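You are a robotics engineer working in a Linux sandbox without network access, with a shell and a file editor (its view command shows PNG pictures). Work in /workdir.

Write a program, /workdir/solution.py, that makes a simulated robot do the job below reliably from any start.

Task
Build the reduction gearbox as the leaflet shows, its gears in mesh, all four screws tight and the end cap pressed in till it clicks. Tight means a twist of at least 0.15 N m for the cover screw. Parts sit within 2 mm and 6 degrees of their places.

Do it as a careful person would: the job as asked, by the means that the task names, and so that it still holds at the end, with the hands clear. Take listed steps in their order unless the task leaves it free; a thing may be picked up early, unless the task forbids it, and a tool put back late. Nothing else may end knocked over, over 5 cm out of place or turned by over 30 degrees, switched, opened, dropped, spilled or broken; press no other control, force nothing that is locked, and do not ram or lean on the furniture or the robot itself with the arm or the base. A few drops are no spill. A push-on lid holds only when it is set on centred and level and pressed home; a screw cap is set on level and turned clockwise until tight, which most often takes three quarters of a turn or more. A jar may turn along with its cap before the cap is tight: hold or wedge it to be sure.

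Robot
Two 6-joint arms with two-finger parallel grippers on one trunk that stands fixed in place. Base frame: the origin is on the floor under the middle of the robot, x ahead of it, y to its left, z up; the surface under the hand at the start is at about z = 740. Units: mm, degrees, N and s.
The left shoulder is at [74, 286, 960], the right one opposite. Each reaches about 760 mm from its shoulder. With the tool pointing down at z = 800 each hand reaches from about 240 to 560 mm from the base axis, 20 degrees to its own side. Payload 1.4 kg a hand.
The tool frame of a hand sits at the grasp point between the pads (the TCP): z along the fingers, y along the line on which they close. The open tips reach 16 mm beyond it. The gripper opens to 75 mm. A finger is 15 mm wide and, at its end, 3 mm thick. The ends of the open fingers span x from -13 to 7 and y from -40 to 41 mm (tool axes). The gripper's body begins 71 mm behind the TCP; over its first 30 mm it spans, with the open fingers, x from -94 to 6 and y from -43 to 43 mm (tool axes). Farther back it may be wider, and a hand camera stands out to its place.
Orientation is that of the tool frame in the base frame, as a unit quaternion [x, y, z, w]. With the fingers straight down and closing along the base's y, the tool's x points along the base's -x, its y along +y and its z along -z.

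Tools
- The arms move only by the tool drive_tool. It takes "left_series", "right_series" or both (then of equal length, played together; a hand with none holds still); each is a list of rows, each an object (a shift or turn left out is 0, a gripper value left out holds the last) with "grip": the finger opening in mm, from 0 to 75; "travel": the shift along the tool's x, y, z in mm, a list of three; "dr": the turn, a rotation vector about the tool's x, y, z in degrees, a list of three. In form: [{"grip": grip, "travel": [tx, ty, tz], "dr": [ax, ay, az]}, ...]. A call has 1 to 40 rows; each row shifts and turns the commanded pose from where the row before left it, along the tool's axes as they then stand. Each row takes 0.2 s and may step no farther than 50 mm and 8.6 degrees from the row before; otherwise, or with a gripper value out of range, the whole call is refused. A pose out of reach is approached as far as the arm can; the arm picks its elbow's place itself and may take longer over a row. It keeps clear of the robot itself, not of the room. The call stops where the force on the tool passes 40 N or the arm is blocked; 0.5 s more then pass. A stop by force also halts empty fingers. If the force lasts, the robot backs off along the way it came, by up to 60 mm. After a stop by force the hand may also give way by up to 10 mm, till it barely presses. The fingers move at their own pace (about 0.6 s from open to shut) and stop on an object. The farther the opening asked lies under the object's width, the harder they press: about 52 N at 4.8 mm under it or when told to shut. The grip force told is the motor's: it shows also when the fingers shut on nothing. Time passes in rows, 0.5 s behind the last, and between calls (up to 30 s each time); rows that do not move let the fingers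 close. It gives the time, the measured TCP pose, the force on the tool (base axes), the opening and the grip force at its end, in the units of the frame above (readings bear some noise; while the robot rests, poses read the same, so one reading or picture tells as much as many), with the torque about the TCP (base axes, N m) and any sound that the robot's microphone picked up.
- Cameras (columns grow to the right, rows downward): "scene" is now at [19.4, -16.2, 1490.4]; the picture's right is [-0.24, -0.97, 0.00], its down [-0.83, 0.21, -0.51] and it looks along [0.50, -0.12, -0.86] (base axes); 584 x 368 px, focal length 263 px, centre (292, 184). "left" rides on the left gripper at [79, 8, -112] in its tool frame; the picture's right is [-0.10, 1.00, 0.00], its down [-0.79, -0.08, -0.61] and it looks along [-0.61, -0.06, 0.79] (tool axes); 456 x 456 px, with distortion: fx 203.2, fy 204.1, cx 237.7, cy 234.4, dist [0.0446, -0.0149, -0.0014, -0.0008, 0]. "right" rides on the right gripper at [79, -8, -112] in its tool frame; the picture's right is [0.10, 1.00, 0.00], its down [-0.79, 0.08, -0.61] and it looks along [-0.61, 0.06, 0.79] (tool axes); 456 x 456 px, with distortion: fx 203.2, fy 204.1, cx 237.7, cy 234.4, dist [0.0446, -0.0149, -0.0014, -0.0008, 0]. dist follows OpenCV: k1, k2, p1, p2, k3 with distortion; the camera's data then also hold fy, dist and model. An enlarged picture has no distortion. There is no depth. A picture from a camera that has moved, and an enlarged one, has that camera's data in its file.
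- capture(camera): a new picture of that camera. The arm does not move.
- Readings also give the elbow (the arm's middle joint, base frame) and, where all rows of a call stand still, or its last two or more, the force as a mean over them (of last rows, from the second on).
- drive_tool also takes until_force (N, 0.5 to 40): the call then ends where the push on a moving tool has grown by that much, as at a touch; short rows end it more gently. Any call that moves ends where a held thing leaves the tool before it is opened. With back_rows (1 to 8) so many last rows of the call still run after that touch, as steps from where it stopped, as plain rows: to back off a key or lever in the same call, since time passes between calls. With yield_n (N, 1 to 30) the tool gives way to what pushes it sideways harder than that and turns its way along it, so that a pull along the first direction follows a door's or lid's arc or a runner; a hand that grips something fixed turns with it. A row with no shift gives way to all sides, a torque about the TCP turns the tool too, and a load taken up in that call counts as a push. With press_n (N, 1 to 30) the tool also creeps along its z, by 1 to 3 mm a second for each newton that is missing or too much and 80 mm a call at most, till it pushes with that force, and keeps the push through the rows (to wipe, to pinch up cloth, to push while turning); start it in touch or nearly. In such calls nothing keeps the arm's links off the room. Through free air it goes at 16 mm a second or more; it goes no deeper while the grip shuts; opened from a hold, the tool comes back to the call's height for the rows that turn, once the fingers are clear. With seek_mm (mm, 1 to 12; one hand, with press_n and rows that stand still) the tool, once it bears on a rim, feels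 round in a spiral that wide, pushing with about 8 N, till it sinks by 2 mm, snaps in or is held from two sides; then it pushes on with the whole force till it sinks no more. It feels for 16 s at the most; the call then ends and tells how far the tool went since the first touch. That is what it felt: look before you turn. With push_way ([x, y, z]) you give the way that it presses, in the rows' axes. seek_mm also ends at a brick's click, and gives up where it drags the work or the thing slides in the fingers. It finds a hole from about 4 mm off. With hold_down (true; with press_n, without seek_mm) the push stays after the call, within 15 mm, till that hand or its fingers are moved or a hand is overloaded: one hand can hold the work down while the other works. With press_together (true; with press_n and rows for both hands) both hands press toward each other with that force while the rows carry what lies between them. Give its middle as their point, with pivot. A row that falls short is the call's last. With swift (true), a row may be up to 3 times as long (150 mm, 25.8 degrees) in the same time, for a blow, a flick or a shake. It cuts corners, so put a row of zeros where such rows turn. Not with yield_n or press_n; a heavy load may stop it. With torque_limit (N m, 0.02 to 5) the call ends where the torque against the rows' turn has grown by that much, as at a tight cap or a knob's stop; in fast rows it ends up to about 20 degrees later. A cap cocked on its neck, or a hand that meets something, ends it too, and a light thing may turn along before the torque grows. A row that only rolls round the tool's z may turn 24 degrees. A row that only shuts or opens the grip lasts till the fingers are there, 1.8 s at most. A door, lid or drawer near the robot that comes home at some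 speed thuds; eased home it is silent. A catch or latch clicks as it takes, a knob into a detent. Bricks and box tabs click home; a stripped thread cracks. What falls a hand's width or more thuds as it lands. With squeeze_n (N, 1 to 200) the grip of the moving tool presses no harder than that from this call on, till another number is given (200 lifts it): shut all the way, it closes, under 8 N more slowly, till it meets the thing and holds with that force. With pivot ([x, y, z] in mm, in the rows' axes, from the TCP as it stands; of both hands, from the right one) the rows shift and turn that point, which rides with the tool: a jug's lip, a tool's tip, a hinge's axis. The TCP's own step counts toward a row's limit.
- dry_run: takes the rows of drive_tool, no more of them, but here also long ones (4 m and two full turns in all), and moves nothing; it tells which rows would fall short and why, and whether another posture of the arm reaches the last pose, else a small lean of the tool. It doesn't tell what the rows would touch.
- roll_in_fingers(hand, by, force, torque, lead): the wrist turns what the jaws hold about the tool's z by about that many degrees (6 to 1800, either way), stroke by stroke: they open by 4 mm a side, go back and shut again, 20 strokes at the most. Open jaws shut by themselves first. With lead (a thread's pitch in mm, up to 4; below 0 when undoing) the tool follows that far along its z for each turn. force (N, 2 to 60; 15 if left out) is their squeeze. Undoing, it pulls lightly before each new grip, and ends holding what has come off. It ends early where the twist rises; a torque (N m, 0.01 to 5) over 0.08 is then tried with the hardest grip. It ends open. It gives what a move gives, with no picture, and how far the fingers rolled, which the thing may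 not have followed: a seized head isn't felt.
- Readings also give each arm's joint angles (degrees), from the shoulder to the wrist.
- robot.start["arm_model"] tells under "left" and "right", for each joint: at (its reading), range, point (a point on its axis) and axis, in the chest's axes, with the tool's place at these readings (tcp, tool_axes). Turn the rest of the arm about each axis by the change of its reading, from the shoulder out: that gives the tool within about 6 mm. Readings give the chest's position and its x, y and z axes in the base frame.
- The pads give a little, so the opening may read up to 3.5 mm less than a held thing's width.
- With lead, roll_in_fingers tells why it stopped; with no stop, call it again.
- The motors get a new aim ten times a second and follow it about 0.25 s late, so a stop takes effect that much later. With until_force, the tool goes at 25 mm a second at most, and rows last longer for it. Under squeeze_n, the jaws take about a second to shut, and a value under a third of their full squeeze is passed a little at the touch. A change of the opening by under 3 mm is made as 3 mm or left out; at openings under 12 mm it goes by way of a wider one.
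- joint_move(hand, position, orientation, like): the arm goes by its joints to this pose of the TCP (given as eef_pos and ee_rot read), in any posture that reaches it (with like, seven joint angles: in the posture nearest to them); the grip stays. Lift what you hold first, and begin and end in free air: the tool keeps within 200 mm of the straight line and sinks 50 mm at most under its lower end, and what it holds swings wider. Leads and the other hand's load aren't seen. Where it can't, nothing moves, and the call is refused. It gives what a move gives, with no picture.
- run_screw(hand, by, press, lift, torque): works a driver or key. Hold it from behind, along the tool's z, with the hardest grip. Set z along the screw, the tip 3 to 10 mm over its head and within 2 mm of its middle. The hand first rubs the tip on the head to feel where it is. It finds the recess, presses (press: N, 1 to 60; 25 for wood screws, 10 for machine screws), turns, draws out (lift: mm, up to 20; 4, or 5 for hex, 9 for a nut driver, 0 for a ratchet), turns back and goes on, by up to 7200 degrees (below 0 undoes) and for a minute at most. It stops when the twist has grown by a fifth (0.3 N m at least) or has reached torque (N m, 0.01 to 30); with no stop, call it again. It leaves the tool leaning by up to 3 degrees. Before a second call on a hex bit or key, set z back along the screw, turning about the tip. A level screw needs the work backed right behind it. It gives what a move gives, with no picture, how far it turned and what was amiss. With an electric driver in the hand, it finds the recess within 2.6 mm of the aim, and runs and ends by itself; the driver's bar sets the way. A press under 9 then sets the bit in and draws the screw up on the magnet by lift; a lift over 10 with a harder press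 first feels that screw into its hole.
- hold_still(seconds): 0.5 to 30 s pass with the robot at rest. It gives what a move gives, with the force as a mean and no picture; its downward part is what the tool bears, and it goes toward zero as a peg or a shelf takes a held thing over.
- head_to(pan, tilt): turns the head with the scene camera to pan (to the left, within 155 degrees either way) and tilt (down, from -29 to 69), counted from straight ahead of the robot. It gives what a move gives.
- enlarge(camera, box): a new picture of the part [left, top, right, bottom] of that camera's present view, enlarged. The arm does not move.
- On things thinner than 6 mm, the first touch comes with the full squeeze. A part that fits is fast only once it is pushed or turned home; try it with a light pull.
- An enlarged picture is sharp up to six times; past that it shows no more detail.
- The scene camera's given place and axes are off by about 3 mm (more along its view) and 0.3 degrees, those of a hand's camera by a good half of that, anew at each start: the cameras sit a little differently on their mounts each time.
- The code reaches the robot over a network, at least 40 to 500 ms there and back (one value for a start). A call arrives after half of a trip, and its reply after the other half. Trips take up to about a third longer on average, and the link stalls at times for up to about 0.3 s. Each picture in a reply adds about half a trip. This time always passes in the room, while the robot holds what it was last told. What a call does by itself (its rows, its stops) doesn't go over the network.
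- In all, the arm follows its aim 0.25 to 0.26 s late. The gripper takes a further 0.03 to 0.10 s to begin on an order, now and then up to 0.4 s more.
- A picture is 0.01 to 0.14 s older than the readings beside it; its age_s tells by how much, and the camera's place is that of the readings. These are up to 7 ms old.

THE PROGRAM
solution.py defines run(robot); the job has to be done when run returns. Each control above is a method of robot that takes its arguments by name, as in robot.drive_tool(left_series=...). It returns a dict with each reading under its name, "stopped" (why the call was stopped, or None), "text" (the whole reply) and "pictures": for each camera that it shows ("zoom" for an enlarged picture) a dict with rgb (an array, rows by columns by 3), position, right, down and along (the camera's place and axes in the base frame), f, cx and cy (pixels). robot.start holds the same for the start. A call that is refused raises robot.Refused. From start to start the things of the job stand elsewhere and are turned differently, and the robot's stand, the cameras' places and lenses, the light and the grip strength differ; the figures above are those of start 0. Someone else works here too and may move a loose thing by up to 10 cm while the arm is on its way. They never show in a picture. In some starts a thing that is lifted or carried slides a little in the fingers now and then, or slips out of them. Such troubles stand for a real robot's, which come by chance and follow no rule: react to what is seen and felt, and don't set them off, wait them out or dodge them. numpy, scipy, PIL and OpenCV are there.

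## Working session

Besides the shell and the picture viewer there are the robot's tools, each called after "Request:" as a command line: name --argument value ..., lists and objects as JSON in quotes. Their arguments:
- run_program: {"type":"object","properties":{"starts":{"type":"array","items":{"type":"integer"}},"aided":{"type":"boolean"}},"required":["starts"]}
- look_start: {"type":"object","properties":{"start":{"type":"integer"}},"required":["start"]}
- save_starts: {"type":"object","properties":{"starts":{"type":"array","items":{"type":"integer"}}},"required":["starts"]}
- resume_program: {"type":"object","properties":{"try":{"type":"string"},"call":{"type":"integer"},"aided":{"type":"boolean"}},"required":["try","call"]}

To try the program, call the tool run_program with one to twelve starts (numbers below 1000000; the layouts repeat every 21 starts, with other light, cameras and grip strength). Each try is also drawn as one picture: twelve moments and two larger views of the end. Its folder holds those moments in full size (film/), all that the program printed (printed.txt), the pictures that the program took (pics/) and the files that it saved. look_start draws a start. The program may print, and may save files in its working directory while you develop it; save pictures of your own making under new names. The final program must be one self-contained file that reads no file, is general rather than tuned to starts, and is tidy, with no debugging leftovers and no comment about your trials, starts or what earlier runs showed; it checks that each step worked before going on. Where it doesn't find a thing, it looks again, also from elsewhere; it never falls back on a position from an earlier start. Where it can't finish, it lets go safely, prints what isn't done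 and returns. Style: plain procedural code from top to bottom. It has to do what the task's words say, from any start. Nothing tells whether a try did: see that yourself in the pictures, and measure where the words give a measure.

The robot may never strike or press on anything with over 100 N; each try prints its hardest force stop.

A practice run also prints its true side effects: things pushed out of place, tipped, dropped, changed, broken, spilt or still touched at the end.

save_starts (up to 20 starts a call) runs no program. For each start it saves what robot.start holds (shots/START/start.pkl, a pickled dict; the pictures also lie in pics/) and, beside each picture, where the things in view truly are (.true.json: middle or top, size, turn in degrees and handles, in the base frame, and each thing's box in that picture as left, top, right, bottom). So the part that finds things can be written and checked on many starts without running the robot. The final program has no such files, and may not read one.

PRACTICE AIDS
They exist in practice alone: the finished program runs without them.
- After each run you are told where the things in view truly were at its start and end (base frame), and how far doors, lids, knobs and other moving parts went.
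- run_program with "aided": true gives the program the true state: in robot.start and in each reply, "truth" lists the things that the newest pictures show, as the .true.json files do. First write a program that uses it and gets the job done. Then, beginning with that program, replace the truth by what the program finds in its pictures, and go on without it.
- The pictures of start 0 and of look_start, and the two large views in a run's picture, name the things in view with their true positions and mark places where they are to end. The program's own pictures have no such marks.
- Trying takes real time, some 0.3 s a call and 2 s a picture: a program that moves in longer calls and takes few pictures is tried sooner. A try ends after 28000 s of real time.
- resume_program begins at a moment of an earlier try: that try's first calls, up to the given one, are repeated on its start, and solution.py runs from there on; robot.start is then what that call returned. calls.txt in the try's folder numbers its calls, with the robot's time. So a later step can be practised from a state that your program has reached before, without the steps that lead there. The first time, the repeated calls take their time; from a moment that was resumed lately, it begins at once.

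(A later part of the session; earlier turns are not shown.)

View /workdir/v/a.png

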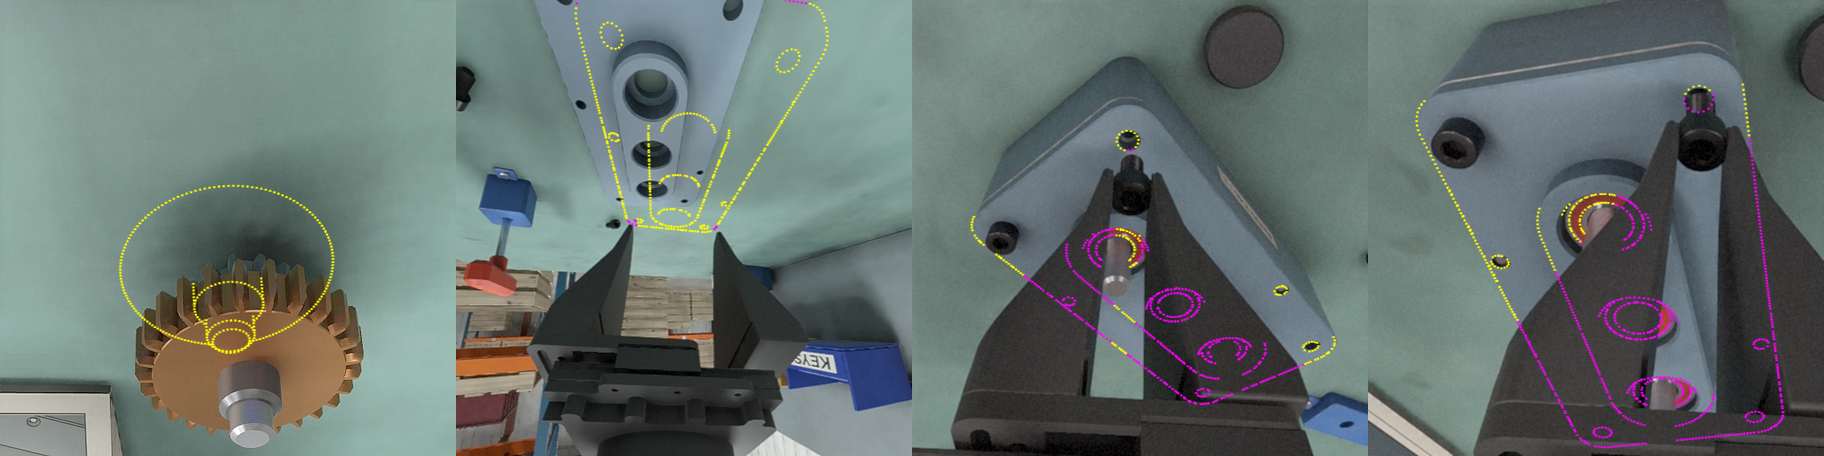

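```bash
cd /workdir && wc -l src/*.py && cat src/1_base.py src/2_shapes.py
```

```text
  205 src/1_base.py
  150 src/2_shapes.py
  243 src/3_vision.py
  230 src/4_survey.py
  268 src/5_motion.py
  475 src/6_grasps.py
  320 src/7_steps.py
   28 src/9_run.py
 1919 total
"""Builds the reduction gearbox of the leaflet.

The head camera maps the bench. The hand cameras fit outline models of the parts, first to
calibrate the arms and then to guide every grasp and every insertion. Lengths are in mm, angles
in degrees, and a pose is a 4 x 4 matrix in the base frame.
"""
from contextlib import suppress

import cv2
import numpy as np
from numpy.linalg import inv, norm
from scipy.optimize import least_squares
from scipy.spatial.transform import Rotation

X, Y, Z = np.eye(3)
BENCH = 740.0
SIDE = {"left": 1, "right": -1}
LIMITS = np.array([[-148, 173], [-88, 118], [2, 175], [-88, 88], [2, 178], [-118, 118]], float)
STIFFNESS = np.radians([250, 250, 250, 11, 11, 9.5])   # of the joints, in N m a degree

cv2.setNumThreads(1)
state = {}   # the robot, its last readings and all that has been measured in this run


class Trouble(Exception):
    """A check has failed."""


def require(condition, trouble):
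    if not condition:
        raise Trouble(trouble)


# ---------------------------------------------------------------- poses

def frame(place=(0, 0, 0), axes=np.eye(3)):
    place, axes = np.asarray(place, float), np.asarray(axes, float)
    pose = np.zeros(np.broadcast_shapes(place.shape[:-1], axes.shape[:-2]) + (4, 4))
    pose[..., :3, :3], pose[..., :3, 3], pose[..., 3, 3] = axes, place, 1
    return pose


def turn(axis, degrees):
    """The pose (or poses) that turns about a unit axis."""
    vectors = np.radians(degrees)[..., None] * axis
    axes = Rotation.from_rotvec(vectors.reshape(-1, 3)).as_matrix()
    return frame(axes=axes.reshape(vectors.shape[:-1] + (3, 3)))


def twist(six):
    return frame(six[:3], Rotation.from_rotvec(six[3:], degrees=True).as_matrix())


def untwist(pose):
    return np.r_[pose[:3, 3], Rotation.from_matrix(pose[:3, :3]).as_rotvec(degrees=True)]


def apply(pose, points):
    """Points of a frame in the frame above; for several poses, one set of points for each."""
    shift = pose[..., None, :3, 3] if pose.ndim > 2 else pose[:3, 3]
    return np.asarray(points, float) @ np.swapaxes(pose[..., :3, :3], -1, -2) + shift


def raised(pose, height):
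    return frame(np.asarray(height, float)[..., None] * Z) @ pose


def heading(vector):
    return np.degrees(np.arctan2(vector[..., 1], vector[..., 0]))


def lean(pose):
    return np.degrees(np.arccos(np.clip(pose[..., 2, 2], -1, 1)))


def standing(x, y, yaw=0.0):
    return frame([x, y, BENCH]) @ turn(Z, yaw)


def pointing(azimuth, tilt):
    """Tool axes with a level closing line; the fingers lean from straight down toward the azimuth."""
    return turn(Z, azimuth) @ turn(Y, 180 - np.asarray(tilt, float))


# ---------------------------------------------------------------- kinematics

def arm_base(hand):
    return np.array([60, 300 * SIDE[hand], 960.0])


def forward(hand, joints):
    s, q = SIDE[hand], np.moveaxis(np.asarray(joints, float), -1, 0)
    return (frame(arm_base(hand)) @ turn(Z, -s * q[0]) @ frame([20, 0, 0]) @ turn(Y, q[1])
            @ frame([0, 0, 264]) @ turn(Y, q[2]) @ frame([-60, 0, 245]) @ turn(Y, q[3])
            @ frame([0, 0, 73.9]) @ turn(X, s * (90 - q[4])) @ turn(Z, -s * q[5]) @ frame([44.2, 0, 166.3]))


def inverse(hand, pose):
    """Joint angles for tool poses, and the room left to the nearest limit of reach or angle."""
    s, axes = SIDE[hand], pose[..., :3, :3]
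    wrist = pose[..., :3, 3] - axes @ [44.2, 0, 166.3] - arm_base(hand)
    swing = heading(wrist)
    local = turn(Z, -swing)[..., :3, :3] @ axes
    side = np.arcsin(np.clip(-local[..., 1, 2], -1, 1))
    pitch = np.arctan2(local[..., 0, 2], local[..., 2, 2]) % (2 * np.pi)
    roll = np.arctan2(local[..., 1, 0], local[..., 1, 1])
    out = np.hypot(wrist[..., 0], wrist[..., 1]) - 20 - 73.9 * np.sin(pitch)
    up = wrist[..., 2] - 73.9 * np.cos(pitch)
    span, forearm = np.hypot(out, up), np.hypot(60, 245)
    bend = np.arccos(np.clip((span ** 2 - 264 ** 2 - forearm ** 2) / (2 * 264 * forearm), -1, 1))
    shoulder = np.arctan2(out, up) - np.arctan2(forearm * np.sin(bend), 264 + forearm * np.cos(bend))
    elbow = bend + np.arctan2(60, 245)
    joints = np.degrees(np.stack([-s * np.radians(swing), shoulder, elbow, pitch - shoulder - elbow,
                                  np.pi / 2 - s * side, -s * roll], -1))
    angle_room = np.minimum(joints - LIMITS[:, 0], LIMITS[:, 1] - joints).min(-1)
    return joints, np.minimum(2 * angle_room, 264 + forearm - span)


def trunk_room(pose):
    """How far the hand camera and the gripper keep from the robot's trunk, which is in the way only low down."""
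    ahead = apply(pose, [(85, 0, -117), (-44, 0, -80)])[..., 0] - [176, 234]
    return ahead.min(-1) + 3 * np.maximum(pose[..., 2, 3] - 930, 0)


def room(hand, pose):
    """How far tool poses are from the trunk and the arm's limits, given the offsets of its joint readings."""
    joints, left = inverse(hand, pose)
    joints = joints - state["offsets"][hand]
    return np.min([left, 2 * np.minimum(joints - LIMITS[:, 0], LIMITS[:, 1] - joints).min(-1), trunk_room(pose)], 0)


def jacobian(hand, pose):
    """For each joint, the tool's shift in metres and its turn in radians for a radian of it."""
    joints = inverse(hand, pose)[0]
    here = forward(hand, joints)
    moves = np.array([untwist(inv(here) @ moved) for moved in forward(hand, joints + 0.01 * np.eye(6))])
    return np.c_[moves[:, :3] @ here[:3, :3].T * np.degrees(0.1), moves[:, 3:] @ here[:3, :3].T * 100]


def straining(hand, pose, load):
    """What to command so that the soft arm stands at a pose and exerts a force and a torque there."""
    return shifted_joints(hand, pose, jacobian(hand, pose) @ load / STIFFNESS)


# ---------------------------------------------------------------- readings and plain moves

def call(control, **arguments):
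    try:
        reply = getattr(state["robot"], control)(**arguments)
    except state["robot"].Refused as refusal:
        raise Trouble(f"the robot has refused a call ({refusal})")
    state["read"].update(reply)
    state["heard"] += str(reply.get("heard", ""))
    return reply


def read_pose(hand):
    read = state["read"]
    return frame(read[hand + "_eef_pos"], Rotation.from_quat(read[hand + "_ee_rot"]).as_matrix())


def opening(hand):
    return state["read"][hand + "_opening"]


def shifted_joints(hand, pose, offsets):
    joints = inverse(hand, pose)[0]
    return forward(hand, joints + offsets) @ inv(forward(hand, joints)) @ pose


def tool(hand):
    """Where the tool truly is."""
    return shifted_joints(hand, read_pose(hand), state["offsets"][hand])


def drive(hand, poses, grip=None, step=40.0, rest=0, start=None, **options):
    """Sets the fingers, takes the tool through the poses on straight lines, and rests for some rows. The
    rows count from where the tool is, which makes up for its lag, or else from a commanded start."""
    rows = [] if grip is None else [{"grip": float(np.clip(grip, 0, 75))}]
    here = read_pose(hand) if start is None else shifted_joints(hand, start, -state["offsets"][hand])
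    for pose in poses:
        goal = shifted_joints(hand, pose, -state["offsets"][hand])
        shift, spin = goal[:3, 3] - here[:3, 3], untwist(inv(here) @ goal)[3:]
        count = int(max(norm(shift) / step, norm(spin) / (25 if options.get("swift") else 8))) + 1
        for _ in range(count):
            row = np.r_[shift @ here[:3, :3], spin] / count
            rows.append({"travel": row[:3].tolist(), "dr": row[3:].tolist()})
            here = here @ twist(row)
    rows += [{} for _ in range(rest)]
    for first in range(0, len(rows), 40):
        reply = call("drive_tool", **{hand + "_series": rows[first:first + 40]}, **options)
        if reply["stopped"]:
            break
    return reply


def move(hand, poses, **options):
    """A drive that is meant to meet nothing hard and to lose nothing."""
    stopped = drive(hand, poses, rest=1, **options)["stopped"]
    require(not stopped, stopped)
    require(norm((poses[-1] - tool(hand))[:3, 3]) < 30, "the arm doesn't get where it should")


def set_grip(hand, width, **options):
    return drive(hand, [], grip=width, **options)


# ---------------------------------------------------------------- shapes of the parts
# A block is (x, y, half length, half width, corner radius, bottom, top). A rim is the outline of a
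# block at one height, with +1 where its inside is the brighter side, -1 the darker, 0 either.
# The two rims of a CHAMFER are easily mixed up, so in sharp views they count only where they hide what is behind.

CHAMFER = 2
COUNTS = {"bearing": 6, "output": 1, "cluster": 1, "pinion": 1, "cover": 1, "screw": 4, "cap": 1}
SHAFTS = ("output", "cluster", "pinion")
FLANGE, POCKET_FLOOR = 49.0, 6.6
POCKETS = (-45, 0, 45)
SCREW_HOLES = [(x, y) for x in (-80, 80) for y in (-35, 35)]
DOWELS = [(30, 42.5), (-30, -42.5)]


def disc(radius, bottom, top, x=0, y=0):
    return x, y, radius, radius, radius, bottom, top


def ring(radius, height, polarity=0, x=0, y=0):
    return x, y, radius, radius, radius, height, polarity


def outline(x, y, half_x, half_y, radius, height, step):
    """Points and counter-clockwise tangents round a rectangle with round corners."""
    points, normals = [], []
    for k, signs in enumerate(((1, 1), (-1, 1), (-1, -1), (1, -1))):
        corner = np.multiply(signs, [half_x - radius, half_y - radius])
        count = max(4, int(1.57 * radius / step))
        angles = (k + (np.arange(count) + 0.5) / count) * np.pi / 2
        normals.append(np.c_[np.cos(angles), np.sin(angles)])
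        points.append(corner + radius * normals[-1])
        out = np.array([np.cos((k + 1) * np.pi / 2), np.sin((k + 1) * np.pi / 2)])
        along = np.arange(step / 2, 2 * abs(corner[k % 2]), step)
        normals.append(np.tile(out, (len(along), 1)))
        points.append(corner + radius * out + np.outer(along, [-out[1], out[0]]))
    points, normals = np.vstack(points) + [x, y], np.vstack(normals)
    level = np.zeros(len(points))
    return np.c_[points, level + height], np.c_[-normals[:, 1], normals[:, 0], level]


def shape(blocks, rims, rods=(), hollows=(), step=1.0, dark=False):
    """An outline model. Rods show their two sides; of a dark thing only the silhouette counts."""
    lines = [outline(*rim[:6], step) for rim in rims]
    return {"blocks": blocks, "hollows": hollows, "rods": rods, "dark": dark,
            "points": np.vstack([points for points, _ in lines]),
            "tangents": np.vstack([tangents for _, tangents in lines]),
            "polarity": np.concatenate([[rim[6]] * len(line[0]) for rim, line in zip(rims, lines)])}


def shaft_shape(length, gears):
    """A shaft with gears, each given as (root radius, bottom, top) from the lowest up."""
    root, _, top = gears[-1]
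    blocks = [disc(4.5, 0, length), disc(5.82, 1.4, length - 1.4), disc(8.55, 8, 45.5)]
    blocks += [disc(*gear) for gear in gears] + [disc(r + 4.4, low + 1.5, high - 2) for r, low, high in gears]
    rims = [ring(4.5, length), ring(5.82, length - 1.4), ring(8.55, 45.5), ring(root, top), ring(8.55, 8), ring(4.5, 0)]
    model = shape(blocks, rims, [(5.82, 48.5, length - 2), (8.55, top + 1, 45), (8.55, 8.5, gears[0][1])])
    model["silhouette"] = shape(blocks, [ring(block[2], height) for block in blocks for height in block[5:]],
                                [block[4:] for block in blocks], dark=True)
    return model


SHAPES = {
    "housing": shape(
        [(0, 0, 94, 48, 13, 0, FLANGE)] + [disc(2.95, 0, 56.7, *at) for at in DOWELS],
        [(0, 0, 94, 48, 13.2, FLANGE, 1), (0, 0, 82, 37, 34.4, FLANGE, -1)]
        + [ring(3.3, FLANGE, -1, *at) for at in SCREW_HOLES]
        + [ring(*size, x) for x in POCKETS for size in ((15.2, 13.5, -1), (14.1, POCKET_FLOOR, 1))],
        hollows=[(0, 0, 82, 37, 34.4, 13.5, 60)] + [disc(14.12, POCKET_FLOOR, 20, x) for x in POCKETS], step=2.0),
    "cover": shape(
        [(0, 0, 93.7, 47.8, 12.7, 0, 6.75), (0, 0, 92.7, 46.8, 12, 0, 7.9), (0, 0, 66, 21, 21, 0, 16.4),
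         (0, 0, 64.6, 19.6, 19.6, 0, 18)],
        [(0, 0, *size, CHAMFER) for size in ((93.75, 47.8, 12.7, 0.35), (93.75, 47.8, 12.7, 6.75), (92.7, 46.8, 12, 7.9),
                                             (66, 21, 21, 16.4), (64.6, 19.6, 19.6, 18))]
        + [ring(4.11, 7.9, -1, *at) for at in SCREW_HOLES] + [ring(2.97, 7.9, 0, *at) for at in DOWELS]
        + [ring(*size, CHAMFER, x) for x in POCKETS for size in ((14.12, 16.8), (15.2, 18))],
        hollows=[disc(14.12, 6, 30, x) for x in POCKETS] + [disc(15.2, 16.8, 30, x) for x in POCKETS]
        + [disc(9.2, -5, 30, x) for x in POCKETS] + [disc(4.1, -5, 30, *at) for at in SCREW_HOLES], step=1.5),
    "bearing": shape([disc(14, 1, 6.9), disc(13, 0, 8)], [ring(8.42, 8), ring(11.74, 8)], step=0.7),
    "cap": shape([disc(14, 0, 4), disc(17, 3.9, 10.8), disc(15.8, 4, 12)],
                 [ring(17, 10.8), ring(17, 3.9), ring(15.8, 12)], [(17, 4, 10.8)], dark=True),
    "screw": shape([disc(3.0, 0, 16), disc(3.8, 0.9, 16), disc(6.5, 16, 23.5), disc(6.0, 16, 24)],
                   [ring(3.0, 0), ring(3.8, 0.9), ring(6.5, 16), ring(6.5, 23.5), ring(6.0, 24)],
                   [(3.8, 1, 16), (6.5, 16, 23.5)], step=0.7, dark=True),
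    "output": shaft_shape(80, [(26.5, 8.5, 21.1)]),
    "cluster": shaft_shape(55.5, [(13.05, 8.5, 21.1), (26.5, 24, 36.7)]),
    "pinion": shaft_shape(80, [(13.05, 24, 37)]),
}

# One finger's outline as the hand camera sees it, with y counted from the finger's inner face.
FINGER_EDGE = np.array([[6.28, 14.79, -30.04], [5.89, 7.59, -12.08], [5.66, 2.7, 16.15],
                        [4.99, 0.1, 15.39], [-6.12, -0.11, 14.41], [-28.46, 0.47, -11.46]])
# Its cross sections: z, x of the back, x of the front, thickness.
FINGER_CUTS = np.array([[-58, -94, 7, 25], [-43, -70, 7, 20], [-30, -49, 7, 15], [-12, -30, 6.5, 7.6],
                        [1, -19, 6.5, 5.4], [16, -6, 6, 2.7]])


def block_distance(points, block):
    x, y, half_x, half_y, radius, bottom, top = block
    u, v = abs(points[..., 0] - x) - half_x + radius, abs(points[..., 1] - y) - half_y + radius
    flat = np.hypot(np.maximum(u, 0), np.maximum(v, 0)) + np.minimum(np.maximum(u, v), 0) - radius
    return np.maximum(flat, np.maximum(bottom - points[..., 2], points[..., 2] - top))


def distance(model, points):
    """Signed distance of points, given in the model's own frame, from its body."""
    if "parts" in model:
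        return np.min([distance(part, apply(inv(seat), points)) for part, seat in model["parts"]], 0)
    gap = np.min([block_distance(points, block) for block in model["blocks"]], 0)
    for hollow in model["hollows"]:
        gap = np.maximum(gap, -block_distance(points, hollow))
    return gap


def gearbox_shape():
    """The outline model of the gearbox as far as it is built, in the housing's frame."""
    parts = [("housing", np.eye(4))] + state["built"]
    shown = ("cover" if "cover" in dict(parts) else "housing", "bearing")
    edged = [(SHAPES[kind], seat) for kind, seat in parts if kind in shown]
    return {"parts": [(SHAPES[kind], seat) for kind, seat in parts], "dark": False,
            "points": np.vstack([apply(seat, model["points"]) for model, seat in edged]),
            "tangents": np.vstack([model["tangents"] @ seat[:3, :3].T for model, seat in edged]),
            "polarity": np.concatenate([model["polarity"] for model, _ in edged])}


def block_points(block, step):
    return np.vstack([outline(*block[:5], height, step)[0] for height in block[5:]])


def finger_points(width, side):
    """Points on the two faces of one finger, in the tool frame."""
    z = np.r_[-58:-10:8, -10:15:4, 16]
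    back, front, thick = (np.interp(z, FINGER_CUTS[:, 0], FINGER_CUTS[:, k]) for k in (1, 2, 3))
    return np.vstack([np.c_[back + share * (front - back), side * (width / 2 + y), z]
                      for share in np.linspace(0, 1, 7) for y in (0 * z, thick)])


def both_fingers(width):
    return np.vstack([finger_points(width, 1), finger_points(width, -1)])


def body_blocks(hand):
    """The gripper's body, the wrist and the hand camera, in the tool frame."""
    return [(-44, 0, 51, 44, 5, -100, -58), (-44, 0, 36, 29, 5, -100, -58), (-44, 0, 21, 14, 5, -100, -58),
            disc(32, -170, -100, -44), (85, 8 * SIDE[hand], 15, 15, 2, -132, -102), (35, 0, 45, 8, 2, -126, -112)]


def body_points(hand):
    return np.vstack([block_points(block, 14) for block in body_blocks(hand)])
```

```bash
cd /workdir && cat src/3_vision.py src/4_survey.py
```

```text
# ---------------------------------------------------------------- fitting outlines to pictures

REACHES = (8, 5, 3, 2.5, 2.5)   # how many pixels from a model's edge a fit looks, round by round


def pixels(view, points):
    """Where points of the base frame lie in a view."""
    local = apply(inv(view["pose"]), points)
    return local[..., :2] / np.maximum(local[..., 2:], 1) * view["f"] + view["centre"]


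def on_level(view, pixel, height):
    """The points at a height that lie behind pixels."""
    flat = (np.asarray(pixel, float) - view["centre"]) / view["f"]
    rays = np.concatenate([flat, np.ones_like(flat[..., :1])], -1) @ view["pose"][:3, :3].T
    eye = view["pose"][:3, 3]
    return eye + rays * (height - eye[2]) / np.minimum(rays[..., 2:], -1e-3)


def sample(image, at):
    if not at.size:
        return np.zeros(at.shape[:-1] + image.shape[2:])
    flat = at.reshape(len(at), -1, 2).astype("f4")
    values = cv2.remap(image, flat[..., 0], flat[..., 1], cv2.INTER_LINEAR, borderMode=cv2.BORDER_REPLICATE)
    return values.reshape(at.shape[:-1] + image.shape[2:])


def as_view(picture):
    axes = np.column_stack([picture["right"], picture["down"], picture["along"]])
    rgb = cv2.GaussianBlur(np.asarray(picture["rgb"], "f4"), (0, 0), 0.7)
    return {"rgb": rgb, "f": picture["f"], "centre": np.array([picture["cx"], picture["cy"]]) - 0.5,
            "pose": frame(picture["position"], Rotation.from_matrix(axes).as_matrix()),
            "free": np.ones(rgb.shape[:2], "f4")}


def hide(view, points):
    """Marks what lies behind the hull of these points as hidden in a view."""
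    hull = cv2.convexHull(np.clip(pixels(view, points), -9000, 9000).astype("i4"))
    cv2.fillConvexPoly(view["free"], hull, 0)
    cv2.polylines(view["free"], [hull], True, 0, 7)
    view.pop("slopes", None)


def hide_thing(view, kind, pose):
    for block in SHAPES[kind]["blocks"]:
        hide(view, apply(pose, block_points(block, 4)))


def enlarged(camera, whole, middle, share):
    """A picture of a share of a camera's whole view, round a pixel of it."""
    size = np.array(whole["rgb"].shape[1::-1], float)
    half = size / 2 * np.clip(share, 1 / 6, 1)
    middle = np.clip(middle, half, size - half)
    box = np.r_[middle - half, middle + half].tolist()
    return as_view(call("enlarge", camera=camera, box=box)["pictures"]["zoom"])


def zoom(camera, whole, points):
    at = pixels(whole, points)
    return enlarged(camera, whole, (at.min(0) + at.max(0)) / 2, (np.ptp(at, axis=0) / whole["rgb"].shape[1::-1]).max())


def camera_view(camera, points):
    """What a camera sees round the points, with the camera where it truly is and the hands marked as hidden."""
    lens = state["lens"][camera]
    pose = tool(camera) @ state["mount"][camera] if camera in SIDE else state["head error"] @ lens["pose"]
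    view = dict(zoom(camera, dict(lens, pose=pose), points), pose=pose)
    for hand in [camera] if camera in SIDE else SIDE:
        for side in (1, -1):
            finger = finger_points(opening(hand), side)
            for part in (finger[:, 2] >= -11, finger[:, 2] <= -9):
                hide(view, apply(tool(hand), finger[part]))
        for block in [(-44, 0, 51, 60, 5, -75, -56)] if camera == hand else body_blocks(hand):
            hide(view, apply(tool(hand), block_points(block, 20)))
        if camera != hand:
            elbow, wrist = state["read"][hand + "_elbow"], apply(tool(hand), [-44.2, 0, -200])
            hide(view, np.vstack([joint + block_points(disc(48, -40, 40), 20) for joint in (elbow, wrist)]))
    return view


def surround(model, pose, margin):
    """Points that enclose a thing with a margin."""
    points = apply(pose, model["points"][::3])
    return np.vstack([points + margin * way for way in (X, -X, Y, -Y)])


def visible_edges(view, model, pose, exact=False):
    """The model's edge points that the camera can see, their pixels, normals there and polarities.
    A view may bring a map of the heights of other things that stand in its way."""
    eye = apply(inv(pose), view["pose"][:3, 3])
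    points, tangents, polarity = [model["points"]], [model["tangents"]], [model["polarity"]]
    for radius, bottom, top in model.get("rods", ()):
        z = np.arange(bottom + 0.5, top, 1.0)
        for side in (1, -1):
            angle = np.arctan2(eye[1], eye[0]) + side * np.arccos(min(radius / norm(eye[:2]), 1))
            points.append(np.c_[0 * z + radius * np.cos(angle), 0 * z + radius * np.sin(angle), z])
            tangents.append(np.tile(side * Z, (len(z), 1)))
            polarity.append(0 * z)
    points, tangents, polarity = np.vstack(points), np.vstack(tangents), np.concatenate(polarity)
    at = pixels(view, apply(pose, points))
    along = pixels(view, apply(pose, points + 0.1 * tangents)) - at
    normals = along[:, ::-1] * [-1, 1] / (norm(along, axis=1)[:, None] + 1e-12)
    keep, steps = np.ones(len(points), bool), np.r_[0.8, 1.6, 2.6, 4:30:2, 30:90:4]
    rays = (eye - points) / norm(eye - points, axis=1)[:, None]
    if "heights" in view:
        sights = apply(pose, points[:, None] + steps[:, None] * rays[:, None])
        keep &= (sights[..., 2] > look_up(view["heights"], sights) - 2.5).all(1)
    if "dark" in model:
        steps = np.r_[steps, -steps] if model["dark"] else steps
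        keep &= distance(model, points[:, None] + steps[:, None] * rays[:, None]).min(1) > -0.05
        chamfer = keep & (polarity == CHAMFER) & (exact and view["f"] > norm(eye))
        keep[chamfer] = distance(model, points[chamfer, None] - steps[:4, None] * rays[chamfer, None]).min(1) > -0.05
        polarity = np.where(polarity == CHAMFER, 0, polarity)
        if model["dark"]:
            aside = 0.6 * np.c_[normals, 0 * polarity] @ (inv(pose) @ view["pose"])[:3, :3].T
            depth = distance(model, (points + aside)[:, None] + steps[:, None] * rays[:, None]).min(1)
            polarity = np.where(depth > 0, -1, 1)
    keep = np.flatnonzero(keep)
    if np.ptp(points[:, 0]) > 100:   # the far edges of a large thing crowd together and would outvote the near ones
        keep = keep[np.sort(np.unique(np.round(at[keep] / 3) @ [1, 1j], return_index=True)[1])]
    return points[keep], at[keep], normals[keep], polarity[keep]


def in_sight(view, at):
    inside = ((at > 3) & (at < np.array(view["rgb"].shape[1::-1]) - 4)).all(1)
    return inside & (sample(view["free"], at[:, None])[:, 0] > 0.5)


def nearest_edges(view, at, normals, polarity, reach):
    """Along each normal: the offset of the likeliest edge in the picture, and a weight for it."""
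    offsets = np.arange(-reach - 1.5, reach + 1.6, 0.5)
    line = at[:, None] + offsets[:, None] * normals[:, None]
    profile = sum(sample(view["rgb"], line + k * normals[:, None, ::-1] * [-1, 1]) for k in (-1, 0, 1)) / 3
    slope, offsets = profile[:, 2:] - profile[:, :-2], offsets[1:-1]
    strength = norm(slope, axis=2) * (slope.sum(2) * polarity[:, None] <= 0)
    peaks = (strength[:, 1:-1] >= strength[:, :-2]) & (strength[:, 1:-1] > strength[:, 2:])
    score = peaks * np.sqrt(strength[:, 1:-1]) * np.exp(-(offsets[1:-1] / reach) ** 2)
    rows, top = np.arange(len(at)), score.argmax(1) + 1
    before, peak, after = (strength[rows, top + k] for k in (-1, 0, 1))
    contrast = peak / (profile[rows, top + 1].mean(1) + 30) * (score.max(1) > 0)
    between = 0.25 * (before - after) / np.minimum(before - 2 * peak + after, -1e-6)
    return offsets[top] + np.clip(between, -0.5, 0.5), np.clip((contrast - 0.035) / 0.12, 0, 1)


def fit(view, model, pose, spread, reaches=REACHES):
    """Refines a pose so that the model's edges meet the picture's, within a spread of six numbers
    along and about the model's axes. Gives the pose and the share of edge points that match."""
    start, stiffness = pose, np.diag(1 / np.square(spread))
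    for reach in reaches:
        points, at, normals, polarity = visible_edges(view, model, pose, exact=reach < 4)
        seen = in_sight(view, at)
        if seen.sum() < max(12, 0.25 * len(seen)):
            return start, 0.0
        points, at, normals, polarity = points[seen], at[seen], normals[seen], polarity[seen]
        offsets, trust = nearest_edges(view, at, normals, polarity, reach)
        goals = at + offsets[:, None] * normals
        for _ in range(4):
            relative = inv(view["pose"]) @ pose
            local = apply(relative, points)
            errors = ((goals - pixels(view, apply(pose, points))) * normals).sum(1)
            slope = np.c_[normals, -(normals * local[:, :2]).sum(1) / local[:, 2]] * view["f"] / local[:, 2:]
            slope = slope @ relative[:3, :3]
            slope = np.c_[slope, np.radians(np.cross(points, slope))]
            weighted = slope.T * trust / (1 + (4 * errors / reach) ** 2) ** 2
            pull = weighted @ errors + stiffness @ untwist(inv(pose) @ start)
            pose = pose @ twist(np.linalg.solve(weighted @ slope + stiffness, pull))
    return pose, float(np.mean((abs(errors) < 1.2) & (trust > 0.1)))


def slope_maps(view):
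    """At half size, how plainly the picture has an edge of each of 16 directions, with either polarity or its own."""
    if "slopes" not in view:
        small = cv2.GaussianBlur(cv2.pyrDown(np.log(view["rgb"] + 30)), (0, 0), 0.8)
        shown = cv2.erode(cv2.resize(view["free"], small.shape[1::-1]), np.ones((3, 3)))
        dx, dy = (np.moveaxis(cv2.Sobel(small, -1, k, 1 - k), 2, 0) * shown / 8 for k in (1, 0))
        maps = []
        for angle in np.arange(8, dtype="f4") * np.pi / 8:
            across, along = dx * np.cos(angle) + dy * np.sin(angle), dx * np.sin(angle) - dy * np.cos(angle)
            maps.append(np.clip([abs(across).sum(0), -across.sum(0), across.sum(0)] - 0.7 * abs(along).sum(0), 0, 0.2))
        view["slopes"] = [(either, own) for either, own, _ in maps] + [(either, own) for either, _, own in maps]
    return view["slopes"]


def search(view, model, poses, span):
    """Slides each pose by up to span mm across and down the picture: level, where the camera looks steeply.
    Gives the best places, best first."""
    slopes, found = slope_maps(view), []
    for pose in poses:
        points, at, normals, polarity = visible_edges(view, model, pose)
        chosen = np.arange(0, len(at), len(at) // 150 + 1)
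        points, middle = apply(pose, points), apply(pose, model["points"].mean(0))
        depth = apply(inv(view["pose"]), middle)[2]
        if view["pose"][2, 3] - middle[2] > depth / 2:
            strides = on_level(view, pixels(view, middle) + 2 * np.eye(2), middle[2]) - middle
        else:
            strides = 2 * view["pose"][:3, :2].T * depth / view["f"]
        far = (span / norm(strides, axis=1)).astype(int) + 1
        flows = np.stack([pixels(view, points + stride) - at for stride in strides], -1) / 2
        bins = np.round(heading(normals * np.where(polarity < 0, -1, 1)[:, None]) / 22.5).astype(int) % 16
        votes = np.zeros(2 * far[::-1] + 1, "f4")
        for k in chosen:
            votes += cv2.warpAffine(slopes[bins[k]][int(polarity[k] != 0)], np.c_[flows[k], at[k] / 2 - flows[k] @ far],
                                    votes.shape[::-1], flags=cv2.INTER_NEAREST | cv2.WARP_INVERSE_MAP)
        shift = np.array(np.unravel_index(votes.argmax(), votes.shape))[::-1] - far
        found.append((votes.max() / max(len(chosen), 1), frame(shift @ strides) @ pose))
    return [pose for _, pose in sorted(found, key=lambda item: -item[0])]


def best(fits):
    return max(fits, key=lambda result: result[1])


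def match(view, model, poses, span, spread, reaches=REACHES):
    """The best fit of a model near any of these poses, and its quality."""
    return best(fit(view, model, pose, spread, reaches) for pose in search(view, model, poses, span)[:3])


def recoloured(view, rgb):
    """A view with another picture, which may be grey."""
    return dict(view, rgb=np.maximum(rgb.reshape(*view["free"].shape, -1), np.zeros(3)).astype("f4"))


def recognise(view, model, poses, span, spread):
    """Like match, by what tells a thing best: a bearing by the red of its seal, other things by their colours made
    stronger, a screw with the blue racks made bright, and a shiny shaft that isn't upright first by its silhouette."""
    rgb, large = view["rgb"], np.ptp(model["points"][:, 0]) > 100
    strong = 3 * rgb - 2 * rgb.mean(2, keepdims=True)
    if model is SHAPES["screw"]:
        strong += 5 * np.maximum(rgb[..., 2:] - 1.1 * rgb[..., 1:2], 0)
    vivid = recoloured(view, rgb @ [2, -1, -1] if model is SHAPES["bearing"] else strong)
    fits = [match(vivid, model, poses, span, spread, (14, 10) + REACHES if large else REACHES)]
    if not large:
        fits.append(fit(vivid, model, poses[0], spread))
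    if "silhouette" in model and lean(poses[0]) > 12:
        logs = np.log(rgb + 6)
        red, green, blue = np.moveaxis(logs - np.median(logs, axis=(0, 1)), -1, 0)
        matness = recoloured(view, np.maximum(200 - 900 * np.hypot(red - green, blue - green), 20))
        for pose in search(matness, model["silhouette"], poses, span)[:5]:
            pose = fit(matness, model["silhouette"], pose, spread, (20, 14, 8, 5, 4))[0]
            fits.append(fit(vivid, model, pose, np.minimum(spread, 3), REACHES[1:]))
    return best(fits)


# ---------------------------------------------------------------- the map of the bench
# The map is a view from the head straight down, with one pixel to a millimetre of the bench.

MAP_CORNER, MAP_SIZE = np.array([920, 700]), (740, 1400)
TILES = [(385, 370), (385, 0), (385, -390), (670, 390), (670, 0), (670, -410)]
RACK_TOP, RACK_SCREW_FOOT = BENCH + 13, BENCH + 4
RESTING_LEANS = {"bearing": (), "cap": (180,), "screw": (78, 180), "pinion": (90, 63, 105),
                 "output": (21, 90, 113), "cluster": (37, 46, 90, 143)}


def cell(points):
    """Column and row in the map under points."""
    return (MAP_CORNER - np.asarray(points)[..., :2])[..., ::-1]


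def look_up(grid, points):
    at = np.round(cell(points)).astype(int)
    return grid[np.clip(at[..., 1], 0, MAP_SIZE[0] - 1), np.clip(at[..., 0], 0, MAP_SIZE[1] - 1)]


def paint(grid, points, value, lower=False):
    """Raises (or lowers) the map to a value within the hull of the points."""
    hull = cv2.convexHull(np.clip(np.round(cell(points)), 0, np.array(MAP_SIZE[::-1]) - 1).astype("i4"))
    left, top, width, height = cv2.boundingRect(hull)
    inside = cv2.fillConvexPoly(np.zeros((height, width), "u1"), hull - np.int32([left, top]), 1) > 0
    part = grid[top:top + height, left:left + width]
    part[inside] = (np.minimum if lower else np.maximum)(part[inside], value)


def round_kernel(radius):
    return cv2.getStructuringElement(cv2.MORPH_ELLIPSE, (2 * radius + 1, 2 * radius + 1))


def blobs(mask, least, join=0):
    """The pixels of each connected patch of at least so many, largest first."""
    _, labels, stats, _ = cv2.connectedComponentsWithStats(cv2.dilate(mask.astype("u1"), round_kernel(join)))
    patches = [np.argwhere((labels == k) & mask)[:, ::-1] for k in np.flatnonzero(stats[:, 4] >= least) if k]
    return sorted((patch for patch in patches if len(patch) >= least), key=len, reverse=True)


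def stitch(tiles):
    eye = tiles[0]["pose"][:3, 3]
    view = {"f": eye[2] - BENCH, "centre": cell(eye), "pose": frame(eye, np.column_stack([-Y, -X, -Z])),
            "rgb": np.zeros(MAP_SIZE + (3,), "f4")}
    ground = on_level(view, np.indices(MAP_SIZE).transpose(1, 2, 0)[..., ::-1], BENCH)
    border = np.zeros(MAP_SIZE)
    for tile in tiles:
        at = pixels(tile, ground)
        inner = np.minimum(at, np.array(tile["rgb"].shape[1::-1]) - 1 - at).min(-1) * sample(tile["free"], at)
        view["rgb"][inner > border] = sample(tile["rgb"], at)[inner > border]
        border = np.maximum(border, inner)
    view["free"] = (border > 0).astype("f4")
    return view


def colours(view):
    """Masks of the colours that matter, judged against the mat's own colour."""
    logs, middle = np.log(view["rgb"] + 6), np.s_[220:560:4, 300:1100:4]
    usual = np.median(logs[middle][view["free"][middle] > 0], axis=0)
    red, green, blue = np.moveaxis(logs - usual, -1, 0)
    light, warm, cool = (red + green + blue) / 3, red - green, blue - green
    mat, fixture = (abs(warm - 0.02) < 0.12) & (abs(cool) < 0.09) & (light > -1.1), cool > 0.4
    return {"mat": mat, "blue": fixture, "thing": ~mat & ~fixture, "black": ~fixture & (green < -0.85),
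            "dark": ~mat & (cool < 0.55) & (green < -0.3),
            "red": (warm > 0.6) & (cool > -0.33 * warm), "brass": (warm > 0.2) & (cool < -0.33 * warm)}


def resting(kind, middle, leaning, azimuth, level=BENCH):
    """The pose of a thing that rests on a level with its middle over a point."""
    model = SHAPES[kind]
    centred = turn(Z, azimuth) @ turn(Y, leaning) @ frame([0, 0, -max(b[6] for b in model["blocks"]) / 2])
    lowest = min(apply(centred, block_points(block, 1))[:, 2].min() for block in model["blocks"])
    return frame([middle[0], middle[1], level - lowest]) @ centred


def resting_poses(kind, middle, level=BENCH):
    return [resting(kind, middle, leaning, azimuth, level) for leaning in RESTING_LEANS[kind]
            for azimuth in np.arange(0.0, 360, 360 if leaning == 180 else 20)]


def middle_of(kind, pose):
    return apply(pose, [0, 0, max(block[6] for block in SHAPES[kind]["blocks"]) / 2])


def rest_spread(kind, pose, height=1.0):
    """How freely a fit may move a resting thing, along and about its own axes."""
    if kind in ("housing", "cover"):
        return 8, 8, height, 0.3 * height, 0.3 * height, 6
    if lean(pose) < 45 or lean(pose) > 170:
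        tip = 4 if kind in SHAFTS or 2 < lean(pose) < 45 else 0.5
        return 6, 6, height, tip, tip, 0.01
    return height + 0.5, 6, 6, 10, 2 if kind == "screw" else 6, 0.01


def match_resting(view, kind, pose, span):
    return match(view, SHAPES[kind], [pose], span, rest_spread(kind, pose))


def silhouette(view, blocks, pose):
    inside = np.zeros(view["free"].shape, "u1")
    for block in blocks:
        at = np.round(pixels(view, apply(pose, block_points(block, 2))))
        cv2.fillConvexPoly(inside, cv2.convexHull(at.astype("i4")), 1)
    return inside > 0


def hide_clutter(view, masks):
    """Hides the leaflet and all else that reaches the map's far border. Gives the mat and the clutter's heights."""
    bare = np.zeros(MAP_SIZE, "u1")
    patch = blobs(cv2.morphologyEx(masks["mat"].astype("u1"), cv2.MORPH_OPEN, round_kernel(3)) > 0, 1)[0]
    bare[tuple(patch.T[::-1])] = 1
    mat = cv2.fillConvexPoly(np.zeros(MAP_SIZE, "u1"), cv2.convexHull(patch.astype("i4")), 1)
    solid = cv2.morphologyEx(((1 - bare) * view["free"]).astype("u1"), cv2.MORPH_OPEN, np.ones((41, 41)))
    labels = cv2.connectedComponents(solid)[1]
    clutter = cv2.dilate((np.isin(labels, labels[:40]) * solid).astype("u1") * mat, round_kernel(6))
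    view["free"] *= (1 - clutter) * mat
    return (mat > 0) & (clutter == 0), BENCH + np.minimum(4 * cv2.distanceTransform(clutter, cv2.DIST_L2, 3), 300)


def add_fixtures(view, masks, heights):
    """Enters the key, its stand and the racks in the heights, and hides their fittings. Gives the racks' tops."""
    for patch in blobs(masks["red"] & state["mat"], 700):
        bar = on_level(view, patch, BENCH + 100)
        paint(heights, bar, BENCH + 114)
        hide(view, bar)
    racks = np.zeros(MAP_SIZE, "u1")
    for patch in blobs(masks["blue"] & (view["free"] > 0), 900, join=6):
        top = RACK_TOP if np.ptp(patch[:, 0]) > 110 else BENCH + 40
        low, high = np.zeros(MAP_SIZE, "u1"), np.zeros(MAP_SIZE, "u1")
        paint(low, on_level(view, patch, BENCH), 1)
        paint(high, on_level(view, patch, top - 3), 1)
        heights[(low & high) > 0] = np.maximum(heights[(low & high) > 0], top)
        if top == RACK_TOP:
            racks |= low
        else:
            hide(view, on_level(view, patch, BENCH))
    return racks > 0


def find_slab(view, model):
    """Where the gearbox or the loose cover stands on the bench, or None."""
    poses = [standing(560, -60, yaw) for yaw in np.arange(0, 180, 4.0)]
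    pose, quality = match(view, model, poses, (480, 300), (8, 8, 3, 1, 1, 6))
    return standing(*pose[:2, 3], heading(pose[:3, 0])) if quality > 0.35 else None


def find_bearings(view, masks):
    radius = np.hypot(*np.indices((35, 35)) - 17)
    seal = ((radius > 8.5) & (radius < 12.3)).astype("f4")
    pattern = (seal - 1.5 * (radius < 6.5) - 0.5 * (radius > 14.5)) / seal.sum()
    votes = cv2.filter2D(masks["red"] * view["free"], -1, pattern.astype("f4"))
    found = []
    while votes.max() > 0.2:
        row, column = np.unravel_index(votes.argmax(), votes.shape)
        found.append(standing(*on_level(view, [column, row], BENCH + 8)[:2]))
        cv2.circle(votes, (int(column), int(row)), 22, 0, -1)
    return found


def find_round(view, masks, kind, patch, racks):
    """The best pose of a round part at a patch of the map, upright or as it may lie, and a score for it."""
    mine, shown, blocks = np.zeros(MAP_SIZE, bool), view["free"] > 0, SHAPES[kind]["blocks"]
    mine[tuple(patch.T[::-1])] = True
    middle = on_level(view, patch.mean(0), BENCH + {"cap": 9, "screw": 7}.get(kind, 24))
    span = 22 if kind in SHAFTS else 8

    def scored(pose, quality):
        core = silhouette(view, [max(blocks, key=lambda block: block[2])], pose)
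        filled = 1 - (core & masks["mat"]).sum() / max(core.sum(), 1)
        if kind == "screw":
            filled *= min(1, (core & masks["black"]).sum() / max(core.sum(), 1) / (0.2 if lean(pose) < 45 else 0.6))
        return pose, quality * filled * ((silhouette(view, blocks, pose) & mine).sum() / len(patch)) ** 0.5

    def centred(pose):
        moments = cv2.moments((silhouette(view, blocks, pose) & shown).astype("u1"))
        centre = np.array([moments["m10"], moments["m01"]]) / max(moments["m00"], 1)
        return frame(middle - on_level(view, centre, middle[2])) @ pose

    def likeness(pose):
        inside = silhouette(view, blocks, pose) & shown
        return (inside & mine).sum() / (inside | mine).sum()

    fits = [(None, 0.0)]
    if kind != "screw":
        fits.append(scored(*match_resting(view, kind, standing(*middle[:2]), span)))
    elif racks[mine].mean() > 0.6:
        foot = frame([*on_level(view, patch.mean(0), RACK_SCREW_FOOT + 19)[:2], RACK_SCREW_FOOT])
        return scored(*match_resting(dict(view, heights=np.full(MAP_SIZE, RACK_TOP + 2)), kind, foot, span))
    if fits[-1][1] < 0.62 and kind in SHAFTS:
        poses = sorted(map(centred, resting_poses(kind, middle) + [standing(*middle[:2])]), key=likeness)[-8:]
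        tried = [match_resting(view, kind, pose, 4) for pose in poses]
        fits.append(scored(*max(tried, key=lambda result: result[1] * likeness(result[0]) ** 2)))
    elif fits[-1][1] < 0.62:
        for pose in search(view, SHAPES[kind], resting_poses(kind, middle), span)[:6]:
            pose, score = scored(*fit(view, SHAPES[kind], pose, rest_spread(kind, pose)))
            fits.append((pose, score - 0.1 * (lean(pose) > 170)))
    return best(fits)


def find_loose(view, masks, wanted, racks):
    """The round parts that the map shows; wanted tells how many of each kind there should be."""
    found = []

    def add(kind, pose):
        found.append({"kind": kind, "pose": pose})
        hide_thing(view, kind, pose)

    def likely(kind, pose):
        return not any(kind == other and norm((pose - empty)[:2, 3]) < 15 and abs(lean(pose) - lean(empty)) < 12
                       for other, empty in state["ruled out"])

    for pose in [pose for pose in find_bearings(view, masks) if likely("bearing", pose)][:wanted["bearing"]]:
        add("bearing", pose)
    for kind, colour, least, most in (("cluster", "brass", 500, 9000), ("output", "thing", 1600, 9000),
                                      ("cluster", "thing", 1600, 9000), ("cap", "dark", 500, 1900),
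                                      ("pinion", "thing", 300, 3000), ("screw", "dark", 60, 700)):
        missing = wanted[kind] - [thing["kind"] for thing in found].count(kind)
        mask = cv2.morphologyEx((masks[colour] * view["free"]).astype("u1"), cv2.MORPH_OPEN, round_kernel(3)) > 0
        patches = [patch for patch in blobs(mask, least, join=3 * (colour == "thing"))
                   if len(patch) < most and max(norm(patch.mean(0) - cell(arm_base(hand))) < 790 for hand in SIDE)]
        fits = [find_round(view, masks, kind, patch, racks) for patch in patches[:10 * bool(missing)]]
        fits = [(pose, score) for pose, score in fits if score > 0.35 and likely(kind, pose)]
        taken = []
        for pose, _ in sorted(fits, key=lambda result: -result[1]):
            if len(taken) < missing and all(norm(middle_of(kind, pose) - other) > 10 for other in taken):
                taken.append(middle_of(kind, pose))
                add(kind, pose)
    return found
```

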